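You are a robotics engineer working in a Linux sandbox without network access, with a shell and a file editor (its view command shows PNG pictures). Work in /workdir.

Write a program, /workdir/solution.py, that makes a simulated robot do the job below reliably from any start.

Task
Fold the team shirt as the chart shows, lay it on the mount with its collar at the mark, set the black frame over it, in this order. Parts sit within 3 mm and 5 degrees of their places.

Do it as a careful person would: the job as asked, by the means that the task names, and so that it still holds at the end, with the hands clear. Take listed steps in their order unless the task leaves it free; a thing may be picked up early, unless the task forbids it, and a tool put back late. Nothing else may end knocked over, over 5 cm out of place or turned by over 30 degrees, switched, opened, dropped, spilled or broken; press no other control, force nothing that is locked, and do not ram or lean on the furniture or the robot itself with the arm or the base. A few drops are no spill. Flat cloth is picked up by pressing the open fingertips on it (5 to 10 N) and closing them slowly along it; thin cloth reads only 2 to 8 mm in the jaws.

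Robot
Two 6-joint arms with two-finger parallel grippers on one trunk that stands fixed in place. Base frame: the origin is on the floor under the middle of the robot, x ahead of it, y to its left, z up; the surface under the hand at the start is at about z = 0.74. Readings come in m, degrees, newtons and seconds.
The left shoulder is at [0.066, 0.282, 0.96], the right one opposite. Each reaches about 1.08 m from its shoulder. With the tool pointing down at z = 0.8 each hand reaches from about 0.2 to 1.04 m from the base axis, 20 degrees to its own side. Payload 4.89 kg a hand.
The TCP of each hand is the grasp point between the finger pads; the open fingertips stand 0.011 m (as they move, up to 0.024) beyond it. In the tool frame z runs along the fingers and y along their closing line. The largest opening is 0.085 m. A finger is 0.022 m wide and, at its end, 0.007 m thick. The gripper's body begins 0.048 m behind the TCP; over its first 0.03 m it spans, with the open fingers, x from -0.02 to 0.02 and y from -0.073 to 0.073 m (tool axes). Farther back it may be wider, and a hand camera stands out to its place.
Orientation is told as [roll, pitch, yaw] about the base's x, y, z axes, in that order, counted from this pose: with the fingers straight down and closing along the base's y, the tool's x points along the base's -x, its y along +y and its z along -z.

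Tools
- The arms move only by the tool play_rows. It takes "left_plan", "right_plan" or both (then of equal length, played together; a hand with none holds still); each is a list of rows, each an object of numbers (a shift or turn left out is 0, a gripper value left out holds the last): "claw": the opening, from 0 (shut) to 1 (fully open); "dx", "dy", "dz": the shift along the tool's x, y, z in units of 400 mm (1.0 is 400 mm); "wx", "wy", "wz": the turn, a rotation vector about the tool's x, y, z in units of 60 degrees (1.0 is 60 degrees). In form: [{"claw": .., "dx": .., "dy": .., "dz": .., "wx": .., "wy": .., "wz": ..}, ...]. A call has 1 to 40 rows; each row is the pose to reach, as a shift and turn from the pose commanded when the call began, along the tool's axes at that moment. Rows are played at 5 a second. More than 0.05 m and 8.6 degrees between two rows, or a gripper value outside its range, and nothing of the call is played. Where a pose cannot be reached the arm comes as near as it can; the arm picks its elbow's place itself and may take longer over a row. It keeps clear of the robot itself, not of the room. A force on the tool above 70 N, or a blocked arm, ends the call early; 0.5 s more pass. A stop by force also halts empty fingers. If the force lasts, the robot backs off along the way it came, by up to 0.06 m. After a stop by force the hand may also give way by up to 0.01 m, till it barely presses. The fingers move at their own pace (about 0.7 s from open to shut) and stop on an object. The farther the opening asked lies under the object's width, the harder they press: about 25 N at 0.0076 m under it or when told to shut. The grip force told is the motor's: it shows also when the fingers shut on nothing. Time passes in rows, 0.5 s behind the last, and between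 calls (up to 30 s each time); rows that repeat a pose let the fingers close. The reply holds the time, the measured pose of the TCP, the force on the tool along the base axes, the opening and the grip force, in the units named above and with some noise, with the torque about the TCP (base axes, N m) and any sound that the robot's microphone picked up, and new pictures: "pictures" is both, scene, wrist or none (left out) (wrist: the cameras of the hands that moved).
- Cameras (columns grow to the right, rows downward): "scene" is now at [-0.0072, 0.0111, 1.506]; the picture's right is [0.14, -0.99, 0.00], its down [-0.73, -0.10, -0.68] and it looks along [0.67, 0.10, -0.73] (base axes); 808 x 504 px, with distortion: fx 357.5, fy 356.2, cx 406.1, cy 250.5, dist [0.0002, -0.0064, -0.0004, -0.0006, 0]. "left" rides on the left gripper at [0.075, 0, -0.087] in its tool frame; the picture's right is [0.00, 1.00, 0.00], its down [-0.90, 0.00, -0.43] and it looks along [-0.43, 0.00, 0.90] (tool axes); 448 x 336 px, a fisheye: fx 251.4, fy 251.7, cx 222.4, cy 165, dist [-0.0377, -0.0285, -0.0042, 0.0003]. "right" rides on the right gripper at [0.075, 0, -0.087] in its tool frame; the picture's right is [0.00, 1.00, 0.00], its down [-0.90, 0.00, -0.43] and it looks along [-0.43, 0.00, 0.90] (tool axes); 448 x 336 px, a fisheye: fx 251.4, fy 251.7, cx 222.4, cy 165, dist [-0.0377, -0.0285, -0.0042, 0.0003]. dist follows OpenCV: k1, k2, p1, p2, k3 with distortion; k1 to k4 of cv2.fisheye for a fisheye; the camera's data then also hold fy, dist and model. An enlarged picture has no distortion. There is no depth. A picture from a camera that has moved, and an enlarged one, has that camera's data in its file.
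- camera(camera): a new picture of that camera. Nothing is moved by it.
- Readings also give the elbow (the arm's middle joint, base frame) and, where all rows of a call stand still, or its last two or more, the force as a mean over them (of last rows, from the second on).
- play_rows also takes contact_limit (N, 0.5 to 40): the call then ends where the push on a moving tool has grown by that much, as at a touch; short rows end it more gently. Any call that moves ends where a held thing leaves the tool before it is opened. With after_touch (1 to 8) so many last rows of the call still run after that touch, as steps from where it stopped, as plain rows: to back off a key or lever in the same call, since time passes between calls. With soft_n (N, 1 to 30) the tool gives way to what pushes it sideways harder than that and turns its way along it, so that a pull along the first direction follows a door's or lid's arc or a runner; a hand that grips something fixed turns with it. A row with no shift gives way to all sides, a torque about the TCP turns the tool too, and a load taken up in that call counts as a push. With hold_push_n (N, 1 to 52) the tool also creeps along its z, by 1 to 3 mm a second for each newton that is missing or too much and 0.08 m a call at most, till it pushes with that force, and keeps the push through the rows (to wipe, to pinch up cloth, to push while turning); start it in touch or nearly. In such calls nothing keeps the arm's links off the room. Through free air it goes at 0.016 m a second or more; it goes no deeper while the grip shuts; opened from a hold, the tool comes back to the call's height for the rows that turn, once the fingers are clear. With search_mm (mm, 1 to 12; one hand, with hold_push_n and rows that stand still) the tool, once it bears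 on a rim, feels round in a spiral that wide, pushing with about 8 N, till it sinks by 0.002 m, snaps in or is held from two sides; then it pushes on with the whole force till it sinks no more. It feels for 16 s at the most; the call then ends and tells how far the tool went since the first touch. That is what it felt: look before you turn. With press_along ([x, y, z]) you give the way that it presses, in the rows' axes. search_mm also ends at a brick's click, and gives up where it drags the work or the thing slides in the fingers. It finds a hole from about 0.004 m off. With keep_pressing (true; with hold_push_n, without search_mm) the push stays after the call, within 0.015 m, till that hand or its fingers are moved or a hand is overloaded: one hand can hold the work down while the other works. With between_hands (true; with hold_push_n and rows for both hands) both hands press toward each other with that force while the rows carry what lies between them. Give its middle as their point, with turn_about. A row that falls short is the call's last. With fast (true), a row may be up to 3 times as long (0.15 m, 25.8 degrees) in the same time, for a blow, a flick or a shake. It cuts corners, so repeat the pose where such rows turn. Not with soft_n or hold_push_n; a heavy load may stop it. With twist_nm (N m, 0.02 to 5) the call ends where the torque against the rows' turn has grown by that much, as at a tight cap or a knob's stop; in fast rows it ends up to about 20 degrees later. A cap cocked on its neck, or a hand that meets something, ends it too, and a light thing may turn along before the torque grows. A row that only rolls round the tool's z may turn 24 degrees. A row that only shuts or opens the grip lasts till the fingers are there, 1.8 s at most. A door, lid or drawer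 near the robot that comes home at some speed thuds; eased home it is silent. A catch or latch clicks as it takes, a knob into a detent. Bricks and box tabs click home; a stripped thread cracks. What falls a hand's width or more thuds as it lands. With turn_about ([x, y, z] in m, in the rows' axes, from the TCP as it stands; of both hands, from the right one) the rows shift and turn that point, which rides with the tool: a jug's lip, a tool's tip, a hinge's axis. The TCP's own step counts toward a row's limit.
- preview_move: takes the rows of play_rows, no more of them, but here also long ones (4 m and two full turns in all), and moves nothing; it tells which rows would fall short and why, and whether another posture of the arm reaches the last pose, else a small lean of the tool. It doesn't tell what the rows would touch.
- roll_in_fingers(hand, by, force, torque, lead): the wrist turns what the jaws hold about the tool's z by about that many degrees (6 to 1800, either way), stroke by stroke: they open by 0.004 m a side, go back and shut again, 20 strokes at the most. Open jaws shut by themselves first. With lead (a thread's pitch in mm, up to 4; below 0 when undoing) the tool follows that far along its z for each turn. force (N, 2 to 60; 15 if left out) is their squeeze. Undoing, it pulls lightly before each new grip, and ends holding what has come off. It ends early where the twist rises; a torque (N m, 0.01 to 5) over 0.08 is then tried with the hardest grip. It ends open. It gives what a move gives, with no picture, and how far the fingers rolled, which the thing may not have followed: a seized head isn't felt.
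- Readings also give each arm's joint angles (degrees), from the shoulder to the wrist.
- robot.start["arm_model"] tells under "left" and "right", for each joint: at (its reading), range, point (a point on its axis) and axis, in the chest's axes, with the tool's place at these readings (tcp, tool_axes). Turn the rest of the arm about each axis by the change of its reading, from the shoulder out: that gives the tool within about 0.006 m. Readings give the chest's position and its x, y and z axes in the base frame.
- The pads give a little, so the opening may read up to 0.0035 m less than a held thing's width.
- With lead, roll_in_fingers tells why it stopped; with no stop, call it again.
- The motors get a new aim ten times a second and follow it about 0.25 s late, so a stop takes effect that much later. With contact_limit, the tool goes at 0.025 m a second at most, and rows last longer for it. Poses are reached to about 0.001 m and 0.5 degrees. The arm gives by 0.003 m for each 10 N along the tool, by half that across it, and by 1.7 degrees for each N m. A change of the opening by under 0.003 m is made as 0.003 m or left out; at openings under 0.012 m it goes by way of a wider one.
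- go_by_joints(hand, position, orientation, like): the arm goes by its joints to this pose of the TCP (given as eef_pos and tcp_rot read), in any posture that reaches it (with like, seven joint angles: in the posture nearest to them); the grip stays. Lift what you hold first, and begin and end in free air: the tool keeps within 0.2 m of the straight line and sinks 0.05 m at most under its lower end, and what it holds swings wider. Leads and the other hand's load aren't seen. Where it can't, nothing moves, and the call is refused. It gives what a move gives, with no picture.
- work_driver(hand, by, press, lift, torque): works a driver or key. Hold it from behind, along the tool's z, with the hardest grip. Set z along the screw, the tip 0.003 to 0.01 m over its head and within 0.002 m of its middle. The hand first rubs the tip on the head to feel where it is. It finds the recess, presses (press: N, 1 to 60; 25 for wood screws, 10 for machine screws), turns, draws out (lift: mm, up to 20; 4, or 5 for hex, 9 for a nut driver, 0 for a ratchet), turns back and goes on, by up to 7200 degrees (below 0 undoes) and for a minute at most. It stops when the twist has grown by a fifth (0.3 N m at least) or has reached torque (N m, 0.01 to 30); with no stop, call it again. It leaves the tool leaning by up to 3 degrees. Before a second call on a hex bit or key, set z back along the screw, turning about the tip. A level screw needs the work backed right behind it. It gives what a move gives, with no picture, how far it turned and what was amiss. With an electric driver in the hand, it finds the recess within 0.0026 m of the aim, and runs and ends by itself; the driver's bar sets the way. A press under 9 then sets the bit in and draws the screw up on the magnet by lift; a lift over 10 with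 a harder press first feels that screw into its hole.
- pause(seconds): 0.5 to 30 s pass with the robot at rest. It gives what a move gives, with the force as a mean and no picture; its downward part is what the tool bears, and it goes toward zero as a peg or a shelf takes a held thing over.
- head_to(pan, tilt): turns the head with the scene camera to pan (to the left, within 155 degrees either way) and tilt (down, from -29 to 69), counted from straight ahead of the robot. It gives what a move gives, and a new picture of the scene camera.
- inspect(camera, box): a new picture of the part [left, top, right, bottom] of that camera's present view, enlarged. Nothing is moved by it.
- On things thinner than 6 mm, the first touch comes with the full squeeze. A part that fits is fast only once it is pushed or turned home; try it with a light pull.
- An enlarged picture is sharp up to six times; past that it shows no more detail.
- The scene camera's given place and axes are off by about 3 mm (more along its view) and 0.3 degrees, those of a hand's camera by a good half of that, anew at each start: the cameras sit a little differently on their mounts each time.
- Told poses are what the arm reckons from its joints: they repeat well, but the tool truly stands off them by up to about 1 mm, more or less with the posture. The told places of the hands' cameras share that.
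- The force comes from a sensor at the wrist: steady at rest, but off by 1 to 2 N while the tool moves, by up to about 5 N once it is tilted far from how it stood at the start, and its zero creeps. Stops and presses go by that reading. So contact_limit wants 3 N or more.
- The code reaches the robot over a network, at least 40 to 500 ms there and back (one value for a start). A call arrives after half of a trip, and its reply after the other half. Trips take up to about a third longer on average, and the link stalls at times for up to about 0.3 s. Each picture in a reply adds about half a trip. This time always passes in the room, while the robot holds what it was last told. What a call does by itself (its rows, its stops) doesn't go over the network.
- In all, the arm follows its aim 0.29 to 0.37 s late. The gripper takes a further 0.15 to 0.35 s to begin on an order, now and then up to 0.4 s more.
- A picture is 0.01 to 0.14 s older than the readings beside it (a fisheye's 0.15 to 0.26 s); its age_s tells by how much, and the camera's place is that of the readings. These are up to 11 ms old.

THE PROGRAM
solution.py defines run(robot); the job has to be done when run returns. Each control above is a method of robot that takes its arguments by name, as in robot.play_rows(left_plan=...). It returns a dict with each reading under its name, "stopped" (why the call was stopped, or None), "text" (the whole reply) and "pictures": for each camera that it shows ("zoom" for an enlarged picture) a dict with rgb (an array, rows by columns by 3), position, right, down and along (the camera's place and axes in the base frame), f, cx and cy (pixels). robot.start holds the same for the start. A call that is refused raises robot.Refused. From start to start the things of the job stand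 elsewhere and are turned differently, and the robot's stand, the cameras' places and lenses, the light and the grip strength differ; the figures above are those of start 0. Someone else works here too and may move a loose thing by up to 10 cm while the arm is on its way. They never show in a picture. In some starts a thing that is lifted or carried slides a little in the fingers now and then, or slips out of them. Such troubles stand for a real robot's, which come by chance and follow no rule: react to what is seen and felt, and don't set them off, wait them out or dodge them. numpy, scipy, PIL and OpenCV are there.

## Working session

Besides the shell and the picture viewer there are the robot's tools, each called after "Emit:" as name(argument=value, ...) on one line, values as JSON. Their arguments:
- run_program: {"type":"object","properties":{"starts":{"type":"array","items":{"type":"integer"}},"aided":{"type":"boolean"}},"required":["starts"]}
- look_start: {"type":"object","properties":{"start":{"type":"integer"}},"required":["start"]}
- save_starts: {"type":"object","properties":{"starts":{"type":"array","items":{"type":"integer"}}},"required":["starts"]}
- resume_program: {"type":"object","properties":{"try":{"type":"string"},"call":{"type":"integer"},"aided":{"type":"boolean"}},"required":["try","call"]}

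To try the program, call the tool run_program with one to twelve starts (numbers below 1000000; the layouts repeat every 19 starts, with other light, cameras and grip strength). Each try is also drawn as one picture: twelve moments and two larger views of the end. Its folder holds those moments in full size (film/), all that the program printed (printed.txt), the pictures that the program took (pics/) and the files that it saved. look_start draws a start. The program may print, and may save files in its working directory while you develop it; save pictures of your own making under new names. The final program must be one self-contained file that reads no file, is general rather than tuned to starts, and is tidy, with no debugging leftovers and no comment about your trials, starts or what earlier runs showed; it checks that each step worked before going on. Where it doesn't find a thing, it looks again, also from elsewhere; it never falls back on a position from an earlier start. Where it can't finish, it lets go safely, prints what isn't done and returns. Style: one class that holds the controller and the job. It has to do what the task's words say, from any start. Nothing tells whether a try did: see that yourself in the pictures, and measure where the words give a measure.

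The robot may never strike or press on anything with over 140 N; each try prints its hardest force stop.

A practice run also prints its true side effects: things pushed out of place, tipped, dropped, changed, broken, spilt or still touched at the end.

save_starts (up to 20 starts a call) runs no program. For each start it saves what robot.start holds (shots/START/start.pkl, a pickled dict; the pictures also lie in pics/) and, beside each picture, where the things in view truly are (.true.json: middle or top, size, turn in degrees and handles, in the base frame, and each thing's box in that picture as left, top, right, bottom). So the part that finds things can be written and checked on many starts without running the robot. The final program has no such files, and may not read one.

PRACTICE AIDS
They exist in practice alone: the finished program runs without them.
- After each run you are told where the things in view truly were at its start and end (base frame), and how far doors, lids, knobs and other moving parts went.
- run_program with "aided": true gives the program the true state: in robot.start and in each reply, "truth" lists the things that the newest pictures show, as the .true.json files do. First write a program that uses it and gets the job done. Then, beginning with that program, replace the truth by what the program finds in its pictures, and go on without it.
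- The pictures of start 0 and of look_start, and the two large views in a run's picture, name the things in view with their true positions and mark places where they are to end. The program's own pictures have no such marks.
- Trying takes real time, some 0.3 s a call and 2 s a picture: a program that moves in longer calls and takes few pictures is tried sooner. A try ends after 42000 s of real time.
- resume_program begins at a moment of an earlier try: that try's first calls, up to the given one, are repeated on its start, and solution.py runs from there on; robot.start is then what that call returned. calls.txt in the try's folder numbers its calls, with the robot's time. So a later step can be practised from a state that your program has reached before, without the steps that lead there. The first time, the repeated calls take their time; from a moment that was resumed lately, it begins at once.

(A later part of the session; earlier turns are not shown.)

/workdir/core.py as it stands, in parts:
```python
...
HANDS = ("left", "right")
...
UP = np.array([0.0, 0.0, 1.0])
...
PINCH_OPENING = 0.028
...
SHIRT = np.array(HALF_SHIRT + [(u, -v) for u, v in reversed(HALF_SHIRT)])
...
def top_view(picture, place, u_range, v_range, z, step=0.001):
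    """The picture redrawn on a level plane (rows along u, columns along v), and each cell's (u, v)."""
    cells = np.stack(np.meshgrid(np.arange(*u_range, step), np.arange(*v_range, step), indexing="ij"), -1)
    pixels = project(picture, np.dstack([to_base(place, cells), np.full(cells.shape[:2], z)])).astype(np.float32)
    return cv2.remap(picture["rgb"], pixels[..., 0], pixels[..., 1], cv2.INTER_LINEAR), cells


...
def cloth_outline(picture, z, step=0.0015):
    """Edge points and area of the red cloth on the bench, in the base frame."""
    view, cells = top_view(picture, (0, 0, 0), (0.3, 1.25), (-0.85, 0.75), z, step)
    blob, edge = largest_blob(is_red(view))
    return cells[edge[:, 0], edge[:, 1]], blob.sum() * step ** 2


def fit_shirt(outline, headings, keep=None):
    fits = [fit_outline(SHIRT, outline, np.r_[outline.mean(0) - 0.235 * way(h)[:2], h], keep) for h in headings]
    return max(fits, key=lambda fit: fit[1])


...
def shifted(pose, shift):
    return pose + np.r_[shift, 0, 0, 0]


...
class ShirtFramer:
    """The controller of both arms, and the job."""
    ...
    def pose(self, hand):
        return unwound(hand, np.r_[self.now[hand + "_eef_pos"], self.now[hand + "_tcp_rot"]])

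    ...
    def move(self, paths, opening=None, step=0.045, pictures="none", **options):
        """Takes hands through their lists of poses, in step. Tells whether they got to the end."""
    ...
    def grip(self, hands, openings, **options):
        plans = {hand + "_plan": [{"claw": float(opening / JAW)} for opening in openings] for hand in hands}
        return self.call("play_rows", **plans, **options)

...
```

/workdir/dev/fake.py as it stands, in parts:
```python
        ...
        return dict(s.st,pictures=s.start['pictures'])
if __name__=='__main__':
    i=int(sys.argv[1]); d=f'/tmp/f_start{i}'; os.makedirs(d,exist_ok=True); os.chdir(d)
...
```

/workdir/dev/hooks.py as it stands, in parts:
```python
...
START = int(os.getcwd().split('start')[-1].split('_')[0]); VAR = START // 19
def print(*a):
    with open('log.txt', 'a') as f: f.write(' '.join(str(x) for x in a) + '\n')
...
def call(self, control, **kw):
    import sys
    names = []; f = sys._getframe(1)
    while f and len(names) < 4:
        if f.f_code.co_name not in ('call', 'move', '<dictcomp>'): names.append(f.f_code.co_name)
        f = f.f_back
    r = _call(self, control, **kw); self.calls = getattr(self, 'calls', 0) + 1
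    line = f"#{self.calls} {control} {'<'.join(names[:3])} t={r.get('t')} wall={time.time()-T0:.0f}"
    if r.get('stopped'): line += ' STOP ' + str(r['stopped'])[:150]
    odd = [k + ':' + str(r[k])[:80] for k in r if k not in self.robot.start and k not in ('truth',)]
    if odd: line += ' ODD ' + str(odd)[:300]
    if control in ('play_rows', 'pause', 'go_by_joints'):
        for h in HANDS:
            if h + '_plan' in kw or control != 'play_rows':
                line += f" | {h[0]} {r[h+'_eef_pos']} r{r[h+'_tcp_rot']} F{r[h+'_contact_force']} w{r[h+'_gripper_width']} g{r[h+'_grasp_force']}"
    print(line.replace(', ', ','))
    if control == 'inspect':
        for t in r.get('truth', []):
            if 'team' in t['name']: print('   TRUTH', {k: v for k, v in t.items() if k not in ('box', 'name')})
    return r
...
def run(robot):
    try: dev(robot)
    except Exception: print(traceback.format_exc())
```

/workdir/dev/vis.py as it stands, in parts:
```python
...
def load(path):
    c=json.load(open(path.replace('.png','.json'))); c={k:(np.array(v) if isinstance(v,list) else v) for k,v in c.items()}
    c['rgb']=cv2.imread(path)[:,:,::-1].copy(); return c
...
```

Emit:
run_program(starts=[0,12,13,7,19,30,34,31,24,41,44,48], aided=true)

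```text
start 0: the program ran to its end; ended at 36 s after 14 calls; force stops 0; side effects: none; picture: runs/007_start0/film.png
truly, at the start (base frame, m): red team shirt middle [0.732, 0.012, 0.742], its own corners (two of the hem, then the upper outer ends) [[0.499, 0.178, 0.742], [0.5, -0.155, 0.742], [0.847, -0.24, 0.743], [0.845, 0.265, 0.743]], the middle of its top edge [0.934, 0.013, 0.742], 100% lying open; black box frame middle [0.742, 0.494, 0.78], turned -162.0 degrees; shirt mount middle [0.656, -0.415, 0.748], turned -93.0 degrees
truly, at the end (base frame, m): red team shirt middle [0.681, 0.013, 0.743], its own corners (two of the hem, then the upper outer ends) [[0.92, 0.154, 0.755], [0.884, -0.16, 0.756], [0.549, -0.157, 0.761], [0.574, 0.201, 0.763]], the middle of its top edge [0.481, 0.028, 0.742], 99% lying open; black box frame middle [0.742, 0.494, 0.78], turned -162.0 degrees

start 12: the program ran to its end; ended at 27 s after 11 calls; force stops 0; side effects: none; picture: runs/007_start12/film.png
truly, at the start (base frame, m): red team shirt middle [0.823, -0.032, 0.742], its own corners (two of the hem, then the upper outer ends) [[0.573, 0.108, 0.742], [0.611, -0.223, 0.742], [0.965, -0.269, 0.743], [0.908, 0.232, 0.743]], the middle of its top edge [1.024, -0.009, 0.742], 100% lying open; black box frame middle [0.821, 0.475, 0.78], turned -50.0 degrees; shirt mount middle [0.808, -0.428, 0.748], turned -87.0 degrees
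truly, at the end (base frame, m): red team shirt middle [0.787, -0.008, 0.743], its own corners (two of the hem, then the upper outer ends) [[1.007, 0.162, 0.754], [1.013, -0.151, 0.757], [0.679, -0.192, 0.763], [0.657, 0.168, 0.765]], the middle of its top edge [0.586, -0.015, 0.742], 99% lying open; black box frame middle [0.821, 0.475, 0.78], turned -50.0 degrees; shirt chart middle [1.168, -0.345, 0.873], turned -86.0 degrees; shirt mount middle [0.808, -0.428, 0.748], turned -87.0 degrees

start 13: the program ran to its end; ended at 54 s after 24 calls; force stops 0; side effects: none; picture: runs/007_start13/film.png
truly, at the start (base frame, m): red team shirt middle [0.692, -0.099, 0.742], its own corners (two of the hem, then the upper outer ends) [[0.446, 0.047, 0.742], [0.475, -0.285, 0.742], [0.828, -0.341, 0.743], [0.784, 0.162, 0.743]], the middle of its top edge [0.894, -0.082, 0.742], 100% lying open; black box frame middle [0.656, 0.374, 0.78], turned 154.0 degrees; shirt mount middle [0.652, -0.531, 0.748], turned -88.0 degrees
truly, at the end (base frame, m): red team shirt middle [0.64, -0.089, 0.745], its own corners (two of the hem, then the upper outer ends) [[0.857, -0.014, 0.762], [0.877, -0.191, 0.756], [0.522, -0.242, 0.76], [0.519, -0.099, 0.745]], the middle of its top edge [0.438, -0.073, 0.742], 73% lying open; black box frame middle [0.656, 0.374, 0.78], turned 154.0 degrees; shirt chart middle [1.012, -0.447, 0.873], turned -88.0 degrees; shirt mount middle [0.652, -0.531, 0.748], turned -88.0 degrees

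start 7: the program ran to its end; ended at 40 s after 14 calls; force stops 0; side effects: none; picture: runs/007_start7/film.png
truly, at the start (base frame, m): red team shirt middle [0.725, 0.11, 0.742], its own corners (two of the hem, then the upper outer ends) [[0.469, 0.236, 0.742], [0.525, -0.093, 0.742], [0.881, -0.119, 0.743], [0.796, 0.379, 0.743]], the middle of its top edge [0.925, 0.145, 0.742], 100% lying open; black box frame middle [0.605, 0.569, 0.78], turned -118.0 degrees; shirt mount middle [0.722, -0.323, 0.748], turned -83.0 degrees
truly, at the end (base frame, m): red team shirt middle [0.676, 0.05, 0.743], its own corners (two of the hem, then the upper outer ends) [[0.889, 0.23, 0.753], [0.903, -0.087, 0.756], [0.574, -0.14, 0.763], [0.54, 0.216, 0.762]], the middle of its top edge [0.477, 0.032, 0.742], 98% lying open; black box frame middle [0.605, 0.569, 0.78], turned -118.0 degrees

start 19: the program ran to its end; ended at 38 s after 14 calls; force stops 0; side effects: team shirt on the floor; picture: runs/007_start19/film.png
truly, at the start (base frame, m): red team shirt middle [0.732, 0.012, 0.742], its own corners (two of the hem, then the upper outer ends) [[0.499, 0.178, 0.742], [0.5, -0.155, 0.742], [0.847, -0.24, 0.743], [0.845, 0.265, 0.743]], the middle of its top edge [0.934, 0.013, 0.742], 100% lying open; black box frame middle [0.742, 0.494, 0.78], turned -162.0 degrees; shirt mount middle [0.656, -0.415, 0.748], turned -93.0 degrees
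truly, at the end (base frame, m): red team shirt middle [0.441, -0.136, 0.014], its own corners (two of the hem, then the upper outer ends) [[0.448, 0.073, 0.004], [0.413, -0.04, 0.049], [0.415, -0.216, 0.001], [0.497, -0.056, 0.001]], the middle of its top edge [0.52, -0.201, 0.016], 36% lying open; black box frame middle [0.742, 0.494, 0.78], turned -162.0 degrees; shirt mount middle [0.656, -0.415, 0.748], turned -93.0 degrees

start 30: the program ran to its end; ended at 22 s after 7 calls; force stops 0; side effects: team shirt is still touched; picture: runs/007_start30/film.png
truly, at the start (base frame, m): red team shirt middle [0.834, -0.197, 0.742], its own corners (two of the hem, then the upper outer ends) [[0.61, -0.02, 0.742], [0.595, -0.353, 0.742], [0.937, -0.455, 0.743], [0.96, 0.05, 0.743]], the middle of its top edge [1.037, -0.207, 0.742], 100% lying open; black box frame middle [0.825, 0.264, 0.78], turned 164.0 degrees; shirt mount middle [0.737, -0.62, 0.748], turned -96.0 degrees
truly, at the end (base frame, m): red team shirt middle [0.822, -0.198, 0.742], its own corners (two of the hem, then the upper outer ends) [[0.62, -0.031, 0.741], [0.605, -0.344, 0.743], [0.924, -0.454, 0.743], [0.95, 0.046, 0.742]], the middle of its top edge [1.023, -0.208, 0.742], 100% lying open; black box frame middle [0.825, 0.264, 0.78], turned 164.0 degrees; shirt mount middle [0.737, -0.62, 0.748], turned -96.0 degrees

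start 34: the program ran to its end; ended at 18 s after 7 calls; force stops 0; side effects: team shirt is still touched; picture: runs/007_start34/film.png
truly, at the start (base frame, m): red team shirt middle [0.83, 0.134, 0.742], its own corners (two of the hem, then the upper outer ends) [[0.573, 0.259, 0.742], [0.63, -0.07, 0.742], [0.986, -0.096, 0.743], [0.9, 0.402, 0.743]], the middle of its top edge [1.03, 0.168, 0.742], 100% lying open; black box frame middle [0.694, 0.605, 0.78], turned -160.0 degrees; shirt mount middle [0.826, -0.3, 0.748], turned -83.0 degrees
truly, at the end (base frame, m): red team shirt middle [0.817, 0.132, 0.742], its own corners (two of the hem, then the upper outer ends) [[0.586, 0.25, 0.741], [0.637, -0.059, 0.742], [0.973, -0.095, 0.742], [0.888, 0.398, 0.742]], the middle of its top edge [1.016, 0.166, 0.742], 100% lying open; black box frame middle [0.694, 0.605, 0.78], turned -160.0 degrees; shirt mount middle [0.826, -0.3, 0.748], turned -83.0 degrees

start 31: the program ran to its end; ended at 31 s after 11 calls; force stops 0; side effects: none; picture: runs/007_start31/film.png
truly, at the start (base frame, m): red team shirt middle [0.823, -0.032, 0.742], its own corners (two of the hem, then the upper outer ends) [[0.573, 0.108, 0.742], [0.611, -0.223, 0.742], [0.965, -0.269, 0.743], [0.908, 0.232, 0.743]], the middle of its top edge [1.024, -0.009, 0.742], 100% lying open; black box frame middle [0.821, 0.475, 0.78], turned -50.0 degrees; shirt mount middle [0.808, -0.428, 0.748], turned -87.0 degrees
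truly, at the end (base frame, m): red team shirt middle [0.786, -0.019, 0.743], its own corners (two of the hem, then the upper outer ends) [[0.998, 0.148, 0.748], [1.015, -0.146, 0.752], [0.676, -0.179, 0.764], [0.639, 0.124, 0.755]], the middle of its top edge [0.586, -0.033, 0.742], 95% lying open; black box frame middle [0.821, 0.475, 0.78], turned -50.0 degrees; shirt chart middle [1.168, -0.345, 0.873], turned -86.0 degrees; shirt mount middle [0.808, -0.428, 0.748], turned -87.0 degrees

start 24: the program ran to its end; ended at 103 s after 44 calls; force stops 0; side effects: none; picture: runs/007_start24/film.png
truly, at the start (base frame, m): red team shirt middle [0.763, 0.083, 0.742], its own corners (two of the hem, then the upper outer ends) [[0.52, 0.233, 0.742], [0.544, -0.1, 0.742], [0.896, -0.161, 0.743], [0.86, 0.343, 0.743]], the middle of its top edge [0.966, 0.097, 0.742], 100% lying open; black box frame middle [0.736, 0.557, 0.78], turned -51.0 degrees; shirt mount middle [0.717, -0.348, 0.748], turned -89.0 degrees
truly, at the end (base frame, m): red team shirt middle [0.623, 0.041, 0.753], its own corners (two of the hem, then the upper outer ends) [[0.515, 0.054, 0.745], [0.517, -0.001, 0.748], [0.592, 0.065, 0.754], [0.576, 0.107, 0.745]], the middle of its top edge [0.516, 0.051, 0.742], 29% lying open; black box frame middle [0.736, 0.557, 0.78], turned -51.0 degrees; shirt mount middle [0.717, -0.348, 0.748], turned -89.0 degrees

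start 41: the program ran to its end; ended at 38 s after 14 calls; force stops 0; side effects: none; picture: runs/007_start41/film.png
truly, at the start (base frame, m): red team shirt middle [0.712, 0.017, 0.742], its own corners (two of the hem, then the upper outer ends) [[0.481, 0.186, 0.742], [0.478, -0.147, 0.742], [0.824, -0.236, 0.743], [0.829, 0.269, 0.743]], the middle of its top edge [0.914, 0.016, 0.742], 100% lying open; black box frame middle [0.698, 0.441, 0.78], turned 83.0 degrees; shirt mount middle [0.631, -0.409, 0.748], turned -94.0 degrees; shirt chart middle [1.002, -0.381, 0.873], turned -94.0 degrees
truly, at the end (base frame, m): red team shirt middle [0.662, 0.015, 0.743], its own corners (two of the hem, then the upper outer ends) [[0.901, 0.159, 0.757], [0.874, -0.159, 0.757], [0.532, -0.155, 0.762], [0.556, 0.203, 0.761]], the middle of its top edge [0.462, 0.03, 0.742], 99% lying open; black box frame middle [0.698, 0.441, 0.78], turned 83.0 degrees

start 44: the program ran to its end; ended at 61 s after 24 calls; force stops 0; side effects: none; picture: runs/007_start44/film.png
truly, at the start (base frame, m): red team shirt middle [0.722, 0.048, 0.742], its own corners (two of the hem, then the upper outer ends) [[0.475, 0.191, 0.742], [0.507, -0.14, 0.742], [0.86, -0.193, 0.743], [0.812, 0.31, 0.743]], the middle of its top edge [0.924, 0.067, 0.742], 100% lying open; black box frame middle [0.717, 0.512, 0.78], turned 3.0 degrees; shirt mount middle [0.686, -0.385, 0.748], turned -88.0 degrees
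truly, at the end (base frame, m): red team shirt middle [0.664, -0.034, 0.745], its own corners (two of the hem, then the upper outer ends) [[0.885, 0.021, 0.761], [0.895, -0.149, 0.755], [0.541, -0.184, 0.76], [0.534, -0.042, 0.756]], the middle of its top edge [0.464, -0.012, 0.742], 73% lying open; black box frame middle [0.717, 0.512, 0.78], turned 3.0 degrees; shirt chart middle [1.021, -0.32, 0.873], turned -85.0 degrees; shirt mount middle [0.686, -0.385, 0.748], turned -88.0 degrees

start 48: the program ran to its end; ended at 49 s after 21 calls; force stops 0; side effects: none; picture: runs/007_start48/film.png
truly, at the start (base frame, m): red team shirt middle [0.701, 0.08, 0.742], its own corners (two of the hem, then the upper outer ends) [[0.45, 0.217, 0.742], [0.491, -0.114, 0.742], [0.845, -0.157, 0.743], [0.783, 0.344, 0.743]], the middle of its top edge [0.902, 0.105, 0.742], 100% lying open; black box frame middle [0.649, 0.494, 0.78], turned -89.0 degrees; shirt mount middle [0.726, -0.349, 0.748], turned -83.0 degrees
truly, at the end (base frame, m): red team shirt middle [0.687, -0.005, 0.745], its own corners (two of the hem, then the upper outer ends) [[0.91, 0.057, 0.753], [0.928, -0.103, 0.752], [0.585, -0.158, 0.762], [0.567, -0.03, 0.748]], the middle of its top edge [0.484, 0.013, 0.742], 70% lying open; black box frame middle [0.649, 0.494, 0.78], turned -89.0 degrees; shirt chart middle [1.083, -0.265, 0.873], turned -83.0 degrees; shirt mount middle [0.726, -0.349, 0.748], turned -83.0 degrees
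```

```bash
cd /workdir; cat > dev/st.sh <<'E'
#!/bin/sh
# last lines of each log of a run
for d in /workdir/runs/$(printf %03d $1)_*; do echo "== $(basename $d): $(grep -c STOP $d/log.txt) stops, $(grep -c ODD $d/log.txt) odd; $(grep '^#' $d/log.txt | tail -1 | cut -c1-${2:-60}) :: $(grep -v '^#' $d/log.txt | grep -v TRUTH | tail -1 | cut -c1-150)"; done
E
chmod +x dev/st.sh; dev/st.sh 7; grep -v park runs/007_start24/log.txt | cut -c1-250 | grep -v head_to | grep -v inspect | head -60
```

```text
== 007_start0: 0 stops, 12 odd; #14 play_rows travel<pinch<fold_over t=35.9 wall=551 ODD ['l :: 
== 007_start12: 0 stops, 10 odd; #11 play_rows travel<park<look_at_cloth t=26.9 wall=410 ODD  :: 
== 007_start13: 0 stops, 21 odd; #24 play_rows travel<pinch<fold_over t=53.8 wall=644 ODD ['l :: 
== 007_start19: 1 stops, 10 odd; #14 head_to look_at_cloth<fold_sides<dev t=37.4 wall=369 :: 
== 007_start24: 0 stops, 39 odd; #44 inspect zoom<look_at_cloth<fold_hem t=None wall=1180 ODD :: 
== 007_start30: 0 stops, 6 odd; #7 play_rows grip<pinch<turn_face_down t=21.7 wall=190 ODD [ :: 
== 007_start31: 0 stops, 10 odd; #11 play_rows travel<park<look_at_cloth t=31.2 wall=342 ODD  :: 
== 007_start34: 0 stops, 6 odd; #7 play_rows grip<pinch<turn_face_down t=17.5 wall=66 ODD [' :: 
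== 007_start41: 0 stops, 12 odd; #14 play_rows travel<pinch<fold_over t=38.4 wall=531 ODD ['l :: 
== 007_start44: 0 stops, 21 odd; #24 play_rows travel<pinch<fold_over t=60.6 wall=750 ODD ['l :: 
== 007_start48: 0 stops, 19 odd; #21 play_rows travel<park<look_at_cloth t=49.0 wall=841 ODD  :: 
== 007_start7: 0 stops, 12 odd; #14 play_rows travel<pinch<fold_over t=40.1 wall=593 ODD ['l :: 
   TRUTH {'centre': [0.763, 0.083, 0.742], 'corners': [[0.896, -0.161, 0.743], [0.86, 0.343, 0.743], [0.52, 0.233, 0.742], [0.544, -0.1, 0.742]], 'top_z': 0.748, 'own_corners': [[0.52, 0.233, 0.742], [0.544, -0.1, 0.742], [0.896, -0.161, 0.743], [0.8
#4 play_rows travel<pinch<turn_face_down t=11.0 wall=9 ODD ["left joints allow a turn about the tool's z of:[50.0,-300.0]","right joints allow a turn about the tool's z of:[290.0,-50.0]"] | l [0.5217,0.2308,0.8246] r[0.1,0.0,-131.2] F[0.5,0.2,0.0] w0
#5 play_rows grip<pinch<turn_face_down t=11.9 wall=11 ODD ['left_mean force:[0.7,-0.08,0.17]','right_mean force:[-0.21,-0.15,0.45]',"left joints allow a turn about the tool's z of:[50.0,-300.0]","right joints allow a turn about the tool's z of:[290.0
#6 play_rows pinch<turn_face_down<dev t=13.2 wall=15 ODD ["left joints allow a turn about the tool's z of:[50.0,-290.0]","right joints allow a turn about the tool's z of:[290.0,-50.0]"] | l [0.5298,0.2216,0.7736] r[0.1,0.0,-131.1] F[-0.3,-0.9,0.6] w0
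#7 play_rows grip<pinch<turn_face_down t=19.9 wall=208 ODD ['left_mean force:[1.32,-2.05,6.06]','right_mean force:[0.51,1.42,6.09]',"left joints allow a turn about the tool's z of:[50.0,-290.0]","right joints allow a turn about the tool's z of:[290.0
#8 play_rows turn_face_down<dev<run t=27.6 wall=438 ODD ["left joints allow a turn about the tool's z of:[140.0,-210.0]","right joints allow a turn about the tool's z of:[200.0,-140.0]"] | l [0.9147,0.1856,0.7702] r[12.0,0.2,-44.5] F[0.6,-0.2,0.5] w0
#9 play_rows grip<let_go<turn_face_down t=29.1 wall=475 ODD ['left_mean force:[0.86,0.36,0.26]','right_mean force:[-0.55,-0.17,0.5]',"left joints allow a turn about the tool's z of:[140.0,-210.0]","right joints allow a turn about the tool's z of:[200
#10 play_rows let_go<turn_face_down<dev t=30.6 wall=497 ODD ["left joints allow a turn about the tool's z of:[130.0,-210.0]","right joints allow a turn about the tool's z of:[210.0,-140.0]"] | l [0.9263,0.1972,0.8098] r[12.1,0.2,-44.5] F[0.7,1.0,-0.5
   TRUTH {'centre': [0.71, 0.02, 0.744], 'corners': [[0.94, -0.128, 0.747], [0.936, 0.176, 0.746], [0.561, 0.203, 0.75], [0.566, -0.171, 0.744]], 'top_z': 0.762, 'own_corners': [[0.931, 0.169, 0.751], [0.931, -0.126, 0.752], [0.589, -0.129, 0.762], [
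#14 play_rows travel<pinch<fold_over t=40.6 wall=507 ODD ["left joints allow a turn about the tool's z of:[180.0,-160.0]","right joints allow a turn about the tool's z of:[140.0,-200.0]"] | l [0.9386,0.1716,0.8238] r[0.1,-7.6,-0.2] F[-0.3,-0.6,0.0] w
#15 play_rows grip<pinch<fold_over t=41.7 wall=509 ODD ['left_mean force:[-0.06,-0.49,-0.22]','right_mean force:[-0.38,-0.54,0.39]',"left joints allow a turn about the tool's z of:[180.0,-160.0]","right joints allow a turn about the tool's z of:[140.
#16 play_rows pinch<fold_over<fold_side t=43.1 wall=521 ODD ["left joints allow a turn about the tool's z of:[180.0,-160.0]","right joints allow a turn about the tool's z of:[150.0,-200.0]"] | l [0.9322,0.1657,0.7749] r[0.1,-8.1,-0.7] F[-0.2,0.3,0.7]
#17 play_rows grip<pinch<fold_over t=45.6 wall=620 ODD ['left_mean force:[-0.19,-0.63,4.55]','right_mean force:[0.2,-0.87,4.97]',"left joints allow a turn about the tool's z of:[180.0,-160.0]","right joints allow a turn about the tool's z of:[150.0,-
#18 play_rows fold_over<fold_side<fold_sides t=47.9 wall=704 ODD ["left joints allow a turn about the tool's z of:[180.0,-160.0]","right joints allow a turn about the tool's z of:[120.0,-220.0]"] | l [0.9315,0.074,0.7748] r[0.1,-7.9,-0.3] F[0.9,-0.5,
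#19 play_rows grip<let_go<fold_over t=49.4 wall=742 ODD ['left_mean force:[0.76,-0.51,0.62]','right_mean force:[-0.11,-0.19,1.58]',"left joints allow a turn about the tool's z of:[180.0,-160.0]","right joints allow a turn about the tool's z of:[120.0
#20 play_rows let_go<fold_over<fold_side t=50.9 wall=767 ODD ["left joints allow a turn about the tool's z of:[190.0,-160.0]","right joints allow a turn about the tool's z of:[130.0,-220.0]"] | l [0.9315,0.0541,0.8144] r[0.1,-7.9,-0.3] F[0.3,-0.5,-0.
   TRUTH {'centre': [0.71, 0.008, 0.745], 'corners': [[0.942, -0.118, 0.747], [0.943, 0.121, 0.753], [0.519, 0.12, 0.744], [0.569, -0.166, 0.744]], 'top_z': 0.764, 'own_corners': [[0.933, 0.057, 0.754], [0.933, -0.117, 0.752], [0.591, -0.123, 0.762],
#24 play_rows travel<pinch<fold_over t=60.8 wall=775 ODD ["left joints allow a turn about the tool's z of:[190.0,-150.0]","right joints allow a turn about the tool's z of:[160.0,-180.0]"] | l [0.5775,-0.1695,0.824] r[0.1,0.1,-15.2] F[-0.1,-0.7,-0.2] 
#25 play_rows grip<pinch<fold_over t=61.7 wall=776 ODD ['left_mean force:[0.39,-0.69,0.3]','right_mean force:[-1.01,0.36,0.26]',"left joints allow a turn about the tool's z of:[190.0,-150.0]","right joints allow a turn about the tool's z of:[160.0,-1
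#26 play_rows pinch<fold_over<fold_side t=62.9 wall=785 ODD ["left joints allow a turn about the tool's z of:[190.0,-150.0]","right joints allow a turn about the tool's z of:[160.0,-180.0]"] | l [0.5812,-0.1581,0.7745] r[0.1,0.1,-15.2] F[0.0,-0.4,0.5
#27 play_rows grip<pinch<fold_over t=65.5 wall=839 ODD ['left_mean force:[0.39,-0.79,0.12]','right_mean force:[-1.01,0.82,4.58]',"right joints allow a turn about the tool's z of:[160.0,-180.0]"] | r [0.9341,-0.1147,0.767] r[0.4,-16.3,-0.5] F[0.0,1.7,
#28 play_rows grip<pinch<fold_over t=68.0 wall=889 ODD ['left_mean force:[0.69,0.12,4.81]','right_mean force:[-0.01,1.57,6.5]',"left joints allow a turn about the tool's z of:[190.0,-150.0]"] | l [0.5821,-0.1575,0.7667] r[0.3,-0.3,-15.7] F[1.9,0.4,6.
#29 play_rows fold_over<fold_side<fold_sides t=70.4 wall=938 ODD ["left joints allow a turn about the tool's z of:[210.0,-130.0]","right joints allow a turn about the tool's z of:[150.0,-190.0]"] | l [0.5824,0.0316,0.7744] r[-0.1,0.5,14.5] F[1.4,-1.4
#30 play_rows grip<let_go<fold_over t=71.9 wall=968 ODD ['left_mean force:[1.13,-1.41,0.47]','right_mean force:[-1.19,0.26,0.26]',"left joints allow a turn about the tool's z of:[210.0,-130.0]","right joints allow a turn about the tool's z of:[150.0,
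#31 play_rows let_go<fold_over<fold_side t=73.5 wall=995 ODD ["left joints allow a turn about the tool's z of:[210.0,-130.0]","right joints allow a turn about the tool's z of:[150.0,-190.0]"] | l [0.5823,0.0517,0.8141] r[-0.1,0.5,14.5] F[0.0,-0.8,-1.
   TRUTH {'centre': [0.707, 0.041, 0.747], 'corners': [[0.946, 0.104, 0.753], [0.531, 0.148, 0.751], [0.51, -0.031, 0.754], [0.933, -0.067, 0.744]], 'top_z': 0.775, 'own_corners': [[0.931, 0.041, 0.754], [0.929, 0.003, 0.757], [0.587, 0.069, 0.756], 
#35 play_rows travel<pinch<fold_over t=84.1 wall=1004 ODD ["left joints allow a turn about the tool's z of:[130.0,-210.0]","right joints allow a turn about the tool's z of:[210.0,-130.0]"] | l [0.9597,0.0985,0.8237] r[-0.2,-11.8,-50.3] F[-0.1,-0.2,-0
#36 play_rows grip<pinch<fold_over t=85.0 wall=1006 ODD ['left_mean force:[0.56,-0.45,0.02]','right_mean force:[-0.83,0.06,0.07]',"left joints allow a turn about the tool's z of:[130.0,-210.0]","right joints allow a turn about the tool's z of:[210.0,
#37 play_rows pinch<fold_over<fold_hem t=86.3 wall=1013 ODD ["left joints allow a turn about the tool's z of:[130.0,-210.0]","right joints allow a turn about the tool's z of:[210.0,-140.0]"] | l [0.9429,0.0918,0.7786] r[-0.1,-11.9,-50.8] F[-0.1,-0.3,
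#38 play_rows grip<pinch<fold_over t=89.0 wall=1059 ODD ['left_mean force:[-1.0,-1.1,4.61]','right_mean force:[-1.01,0.82,4.5]',"left joints allow a turn about the tool's z of:[130.0,-210.0]","right joints allow a turn about the tool's z of:[210.0,-1
#39 play_rows fold_over<fold_hem<dev t=92.9 wall=1128 ODD ["left joints allow a turn about the tool's z of:[60.0,-290.0]","right joints allow a turn about the tool's z of:[280.0,-60.0]"] | l [0.5134,0.0943,0.7818] r[0.3,-12.0,-130.2] F[0.4,-1.6,0.4] 
#40 play_rows grip<let_go<fold_over t=94.5 wall=1159 ODD ['left_mean force:[0.46,-1.92,0.24]','right_mean force:[0.38,-0.64,0.21]',"left joints allow a turn about the tool's z of:[60.0,-290.0]","right joints allow a turn about the tool's z of:[280.0,
#41 play_rows let_go<fold_over<fold_hem t=96.0 wall=1174 ODD ["left joints allow a turn about the tool's z of:[60.0,-280.0]","right joints allow a turn about the tool's z of:[280.0,-60.0]"] | l [0.4939,0.0947,0.8221] r[0.0,-11.6,-130.1] F[0.1,-1.7,-0
   TRUTH {'centre': [0.623, 0.041, 0.753], 'corners': [[0.716, 0.125, 0.76], [0.538, 0.147, 0.75], [0.517, -0.063, 0.751], [0.717, -0.05, 0.754]], 'top_z': 0.778, 'own_corners': [[0.515, 0.054, 0.745], [0.517, -0.001, 0.748], [0.592, 0.065, 0.754], [
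```

```bash
cd /workdir && python3 dev/mont.py 4 390 7:24:zoom:1 7:24:zoom:2 7:24:zoom:3 7:24:zoom:4 7:0:zoom:1 7:7:zoom:1 7:13:zoom:1 7:13:zoom:2 7:44:zoom:1 7:44:zoom:2 7:48:zoom:1 7:48:zoom:2
```

```text
missing 7:48:zoom:2
```

View /tmp/m.png

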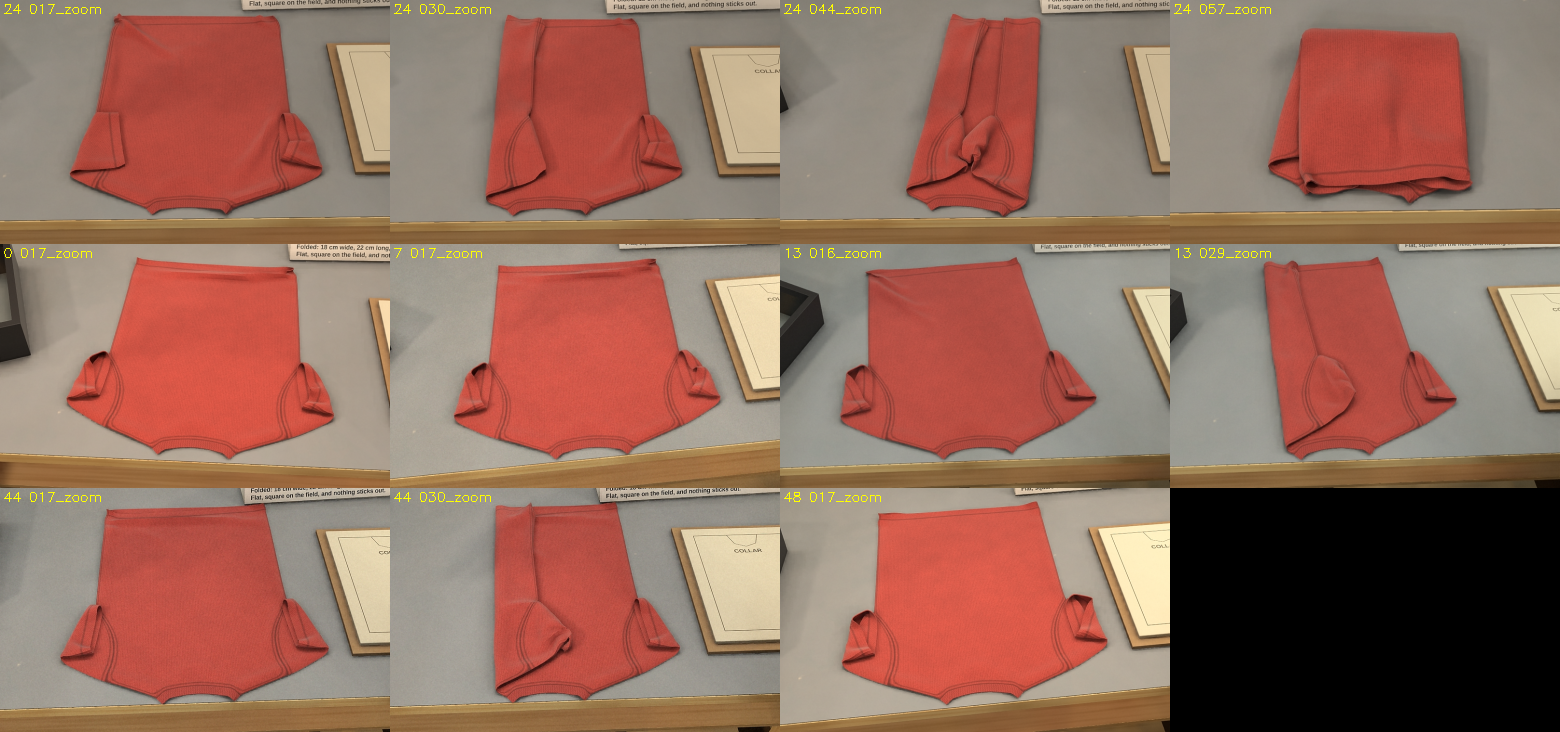

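```bash
cd /workdir && python3 - <<'E'
import re
s=open('dev/hooks.py').read()
s=s.replace("k not in ('truth',)]","k not in ('truth',) and 'mean force' not in k and 'allow a turn' not in k and control != 'inspect']")
s=s.replace("""print('   TRUTH', {k: v for k, v in t.items() if k not in ('box', 'name')})""","""print('   TRUTH', str({k: v for k, v in t.items() if k not in ('box', 'name', 'corners')}).replace(' ', ''))""")
s=s.replace("print(traceback.format_exc())","print(traceback.format_exc().strip())")
open('dev/hooks.py','w').write(s)
E
cl() { sed -E 's/ODD \[[^|]*\|/|/' ; }
for s in 0 12 13 7 31 41 44 48; do echo "== $s"; grep '^#' runs/007_start$s/log.txt | tail -1 | cl | cut -c1-260;  tail -3 runs/007_start$s/log.txt | head -2 | tail -1; done; for s in 30 34; do tail -3 runs/007_start$s/log.txt; grep '^#7' runs/007_start$s/log.txt | cl; done;  grep -E '^#(7|8|9|10) ' runs/007_start19/log.txt | cl; grep -h 'grip<pinch' runs/007_start24/log.txt | cl | grep -v w0.02; cat runs/007_start0/calls.txt | tail -3
```

```text
== 0
#14 play_rows travel<pinch<fold_over t=35.9 wall=551 | l [0.9166,0.1624,0.8914] r[0.1,-7.5,-4.7] F[0.0,0.7,0.0] w0.0275 g0.1 | r [0.5732,0.2382,0.8907] r[-0.2,-0.3,10.1] F[-0.4,-0.4,0.3] w0.0275 g0.0
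RuntimeError: an arm did not get to its place
== 12
#11 play_rows travel<park<look_at_cloth t=26.9 wall=410 | l [0.9902,0.1577,0.8397] r[11.9,-0.4,-87.0] F[0.4,-0.8,-0.1] w0.0281 g0.1 | r [1.0002,-0.1557,0.8306] r[-12.1,-8.1,92.2] F[-0.2,0.1,-0.6] w0.0284 g0.0
RuntimeError: an arm did not get to its place
== 13
#24 play_rows travel<pinch<fold_over t=53.8 wall=644 | l [0.5261,-0.2451,0.8993] r[-0.1,0.1,-8.4] F[0.3,0.1,-1.0] w0.0283 g0.1 | r [0.8662,-0.205,0.8981] r[-0.2,-0.1,5.5] F[-1.0,0.8,0.8] w0.0281 g0.1
RuntimeError: an arm did not get to its place
== 7
#14 play_rows travel<pinch<fold_over t=40.1 wall=593 | l [0.873,0.2266,0.8919] r[0.1,0.4,4.1] F[0.0,0.0,-1.3] w0.0284 g0.1 | r [0.5237,0.2441,0.8905] r[0.1,-0.1,19.0] F[0.0,-0.2,0.5] w0.0281 g0.0
RuntimeError: an arm did not get to its place
== 31
#11 play_rows travel<park<look_at_cloth t=31.2 wall=342 | l [0.9893,0.1666,0.8796] r[12.3,-7.6,-41.6] F[0.4,-0.4,0.1] w0.0276 g0.2 | r [1.0117,-0.1636,0.8899] r[-12.0,-15.5,48.5] F[0.4,0.2,1.7] w0.0276 g0.1
RuntimeError: an arm did not get to its place
== 41
#14 play_rows travel<pinch<fold_over t=38.4 wall=531 | l [0.8922,0.1723,0.8934] r[0.3,-3.5,-3.7] F[0.2,0.4,0.1] w0.0281 g0.0 | r [0.5473,0.2321,0.8929] r[0.0,0.3,10.9] F[-0.1,-0.3,0.0] w0.0277 g0.1
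RuntimeError: an arm did not get to its place
== 44
#24 play_rows travel<pinch<fold_over t=60.6 wall=750 | l [0.5363,-0.2057,0.8941] r[0.0,0.1,-11.4] F[0.2,0.0,0.3] w0.0284 g0.0 | r [0.8801,-0.1609,0.8947] r[0.4,0.2,3.4] F[0.0,0.1,0.1] w0.0284 g0.0
RuntimeError: an arm did not get to its place
== 48
#21 play_rows travel<park<look_at_cloth t=49.0 wall=841 | l [0.8992,0.06,0.8704] r[-0.1,-0.1,6.5] F[0.4,-0.1,0.6] w0.0279 g0.1 | r [0.5677,-0.0286,0.8894] r[0.2,0.5,-8.8] F[0.4,0.5,-1.3] w0.0279 g0.1
RuntimeError: an arm did not get to its place
                                      ^^^^^^^^^^^^^^^^^^^^^^^^^^^^^^^^^^^^^^^^^^^^^^^^^^^^^^^^^^^^^^^^
TypeError: Value after * must be an iterable, not NoneType

#7 play_rows grip<pinch<turn_face_down t=21.7 wall=190 | l [0.6205,-0.0307,0.7657] r[0.4,-0.1,-137.3] F[-0.9,-1.8,8.3] w0.002 g6.5 | r [0.606,-0.3438,0.7656] r[-0.2,-0.1,133.1] F[0.2,3.2,9.1] w0.0036 g4.5
                                      ^^^^^^^^^^^^^^^^^^^^^^^^^^^^^^^^^^^^^^^^^^^^^^^^^^^^^^^^^^^^^^^^
TypeError: Value after * must be an iterable, not NoneType

#7 play_rows grip<pinch<turn_face_down t=17.5 wall=66 | l [0.5882,0.2515,0.7659] r[0.5,-0.1,-125.0] F[1.0,-2.3,6.3] w0.0014 g44.0 | r [0.6368,-0.057,0.7663] r[-0.1,0.1,145.3] F[1.3,2.7,7.7] w0.0025 g43.7
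#7 play_rows grip<pinch<turn_face_down t=21.2 wall=212 | l [0.5122,0.1677,0.7657] r[0.2,0.0,-134.4] F[2.0,-1.9,6.8] w0.0016 g5.8 | r [0.5096,-0.1431,0.7659] r[-0.3,-0.2,135.8] F[1.2,2.5,7.0] w0.0032 g9.1
#8 play_rows turn_face_down<dev<run t=24.1 wall=297 STOP stopped in row 10 (left hand): the held thing left the tool; the commanded pose is now the measured one | l [0.396,0.1793,1.1157] r[0.1,0.4,-100.1] F[0.6,0.1,-0.3] w0.0 g0.0 | r [0.3839,-0.1353,1.1164] r[-0.1,0.0,95.7] F[0.7,0.3,-0.9] w0.0032 g8.9
#9 play_rows grip<let_go<turn_face_down t=25.8 wall=345 | l [0.3955,0.1793,1.1159] r[0.0,0.4,-100.1] F[0.3,0.5,-0.2] w0.0282 g0.0 | r [0.3835,-0.1353,1.1165] r[0.0,0.0,95.7] F[-0.2,-0.2,0.0] w0.0282 g0.0
#10 play_rows let_go<turn_face_down<dev t=27.5 wall=358 | l [0.4067,0.1899,1.1559] r[0.0,0.4,-100.1] F[1.0,0.6,-0.7] w0.0282 g0.0 | r [0.3938,-0.1465,1.1564] r[0.0,0.0,95.7] F[0.4,-0.1,0.3] w0.0282 g0.1
#7 play_rows grip<pinch<turn_face_down t=19.9 wall=208 | l [0.5312,0.2215,0.7655] r[0.1,0.1,-131.2] F[1.4,-2.4,6.7] w0.0021 g13.7 | r [0.5536,-0.0886,0.7655] r[-0.3,-0.3,138.8] F[0.6,1.8,6.9] w0.0032 g9.8
#17 play_rows grip<pinch<fold_over t=45.6 wall=620 | l [0.9334,0.1645,0.7664] r[-0.3,-8.3,-0.7] F[-0.7,-1.2,6.8] w0.0021 g44.1 | r [0.5664,0.1894,0.7665] r[-0.5,-0.3,14.3] F[0.7,-1.8,7.2] w0.0028 g43.9
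#27 play_rows grip<pinch<fold_over t=65.5 wall=839 | r [0.9341,-0.1147,0.767] r[0.4,-16.3,-0.5] F[0.0,1.7,6.4] w0.0021 g43.3
#28 play_rows grip<pinch<fold_over t=68.0 wall=889 | l [0.5821,-0.1575,0.7667] r[0.3,-0.3,-15.7] F[1.9,0.4,6.5] w0.0028 g43.1
#38 play_rows grip<pinch<fold_over t=89.0 wall=1059 | l [0.9422,0.0914,0.7681] r[-0.2,-12.0,-50.8] F[-2.0,-1.9,7.0] w0.0021 g43.3 | r [0.9266,-0.0549,0.768] r[0.2,-11.9,49.6] F[-1.9,1.9,6.7] w0.0021 g43.8
12 31.1 s head_to
13 31.5 s inspect
14 35.9 s play_rows
```

```bash
cd /workdir && cat > dev/ov.py <<'E'
# ov.py cols RUN:START:zoomindex[:refindex] -> top views with template fitted on the reference zoom
import sys,glob; sys.path.insert(0,'/workdir'); sys.path.insert(0,'/workdir/dev')
from core import *
import vis
def pic(r,s,i,kind='zoom'):
    p=vis.load(sorted(glob.glob(f'/workdir/runs/{int(r):03d}_*start{s}/pics/*_{kind}.png'))[int(i)])
    if kind=='zoom': p.pop('dist',None); p.pop('model',None)
    return p
if __name__=='__main__':
    ims=[]; cols=int(sys.argv[1])
    for a in sys.argv[2:]:
        r,s,i,*ref=a.split(':')
        try:
            o,_=cloth_outline(pic(r,s,ref[0] if ref else 1),.743)
            pl,q=fit_shirt(o,[180],lambda p:(p[:,0]<.22)|(np.abs(p[:,1])<.14))
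            v,_=top_view(pic(r,s,i),pl,(-.04,.48),(-.23,.23),.744,.0012); v=v[:,:,::-1].copy()
        except Exception as e: print(a,e); ims.append(np.zeros((434,384,3),np.uint8)); continue
        px=lambda P:np.round((np.array(P)[:,::-1]+(.23,.04))/.0012).astype(np.int32)
        cv2.polylines(v,[px(SHIRT)],True,(255,255,0),1)
        for y in (-.09,.09): cv2.polylines(v,[px([(0,y),(.45,y)])],False,(0,255,0),1)
        cv2.polylines(v,[px([(.222,-.12),(.222,.12)])],False,(0,255,0),1)
        cv2.putText(v,a,(3,13),0,.45,(0,255,255),1); ims.append(v)
    while len(ims)%cols: ims.append(ims[0]*0)
    cv2.imwrite('/tmp/m.png',np.vstack([np.hstack(ims[i:i+cols]) for i in range(0,len(ims),cols)]))
E
python3 dev/ov.py 4 7:24:1 7:24:2 7:24:3 7:24:4 7:13:1 7:13:2 7:44:1 7:44:2
```

```text
(no output)
```

View /tmp/m.png

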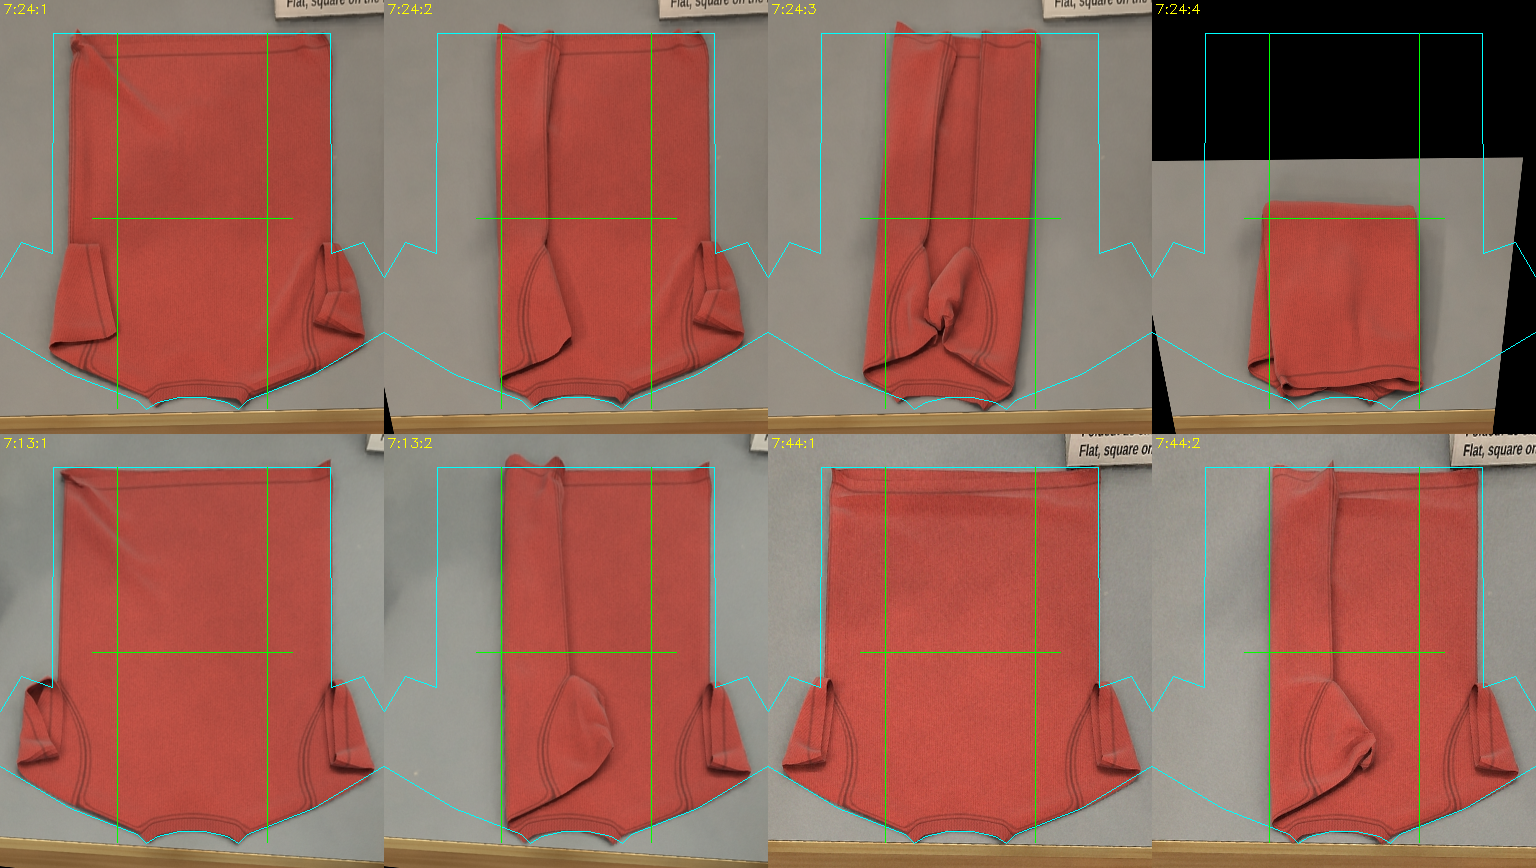

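```bash
cd /workdir
cat > dev/x2.py <<'E'
def dev(robot):
    j = ShirtFramer(robot)
    r = j.grip(HANDS, [PINCH_OPENING]*5+[0], hold_push_n=7, press_along=[0,0,1]); print(r['text'])
    r = j.grip(HANDS, [0]); print(r['text'])
    j.move({h:[shifted(j.pose(h),.01*UP)] for h in HANDS}, pictures='wrist')
    r = j.grip(HANDS, [0]); 
E
./mk x2
```

```text
(no output)
```

Emit:
resume_program(try="007_start19", call=6)

```text
start 19: the program ran to its end; ended at 25 s after 4 calls; force stops 0; side effects: team shirt is still touched; picture: runs/008_start19/film.png
truly, at the start (base frame, m): red team shirt middle [0.732, 0.012, 0.742], its own corners (two of the hem, then the upper outer ends) [[0.499, 0.178, 0.742], [0.5, -0.155, 0.742], [0.847, -0.24, 0.743], [0.845, 0.265, 0.743]], the middle of its top edge [0.934, 0.013, 0.742], 100% lying open; black box frame middle [0.742, 0.494, 0.78], turned -162.0 degrees; shirt mount middle [0.656, -0.415, 0.748], turned -93.0 degrees
truly, at the end (base frame, m): red team shirt middle [0.719, 0.011, 0.742], its own corners (two of the hem, then the upper outer ends) [[0.508, 0.168, 0.745], [0.509, -0.146, 0.747], [0.835, -0.238, 0.742], [0.831, 0.263, 0.742]], the middle of its top edge [0.921, 0.012, 0.742], 100% lying open; black box frame middle [0.742, 0.494, 0.78], turned -162.0 degrees; shirt mount middle [0.656, -0.415, 0.748], turned -93.0 degrees
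```

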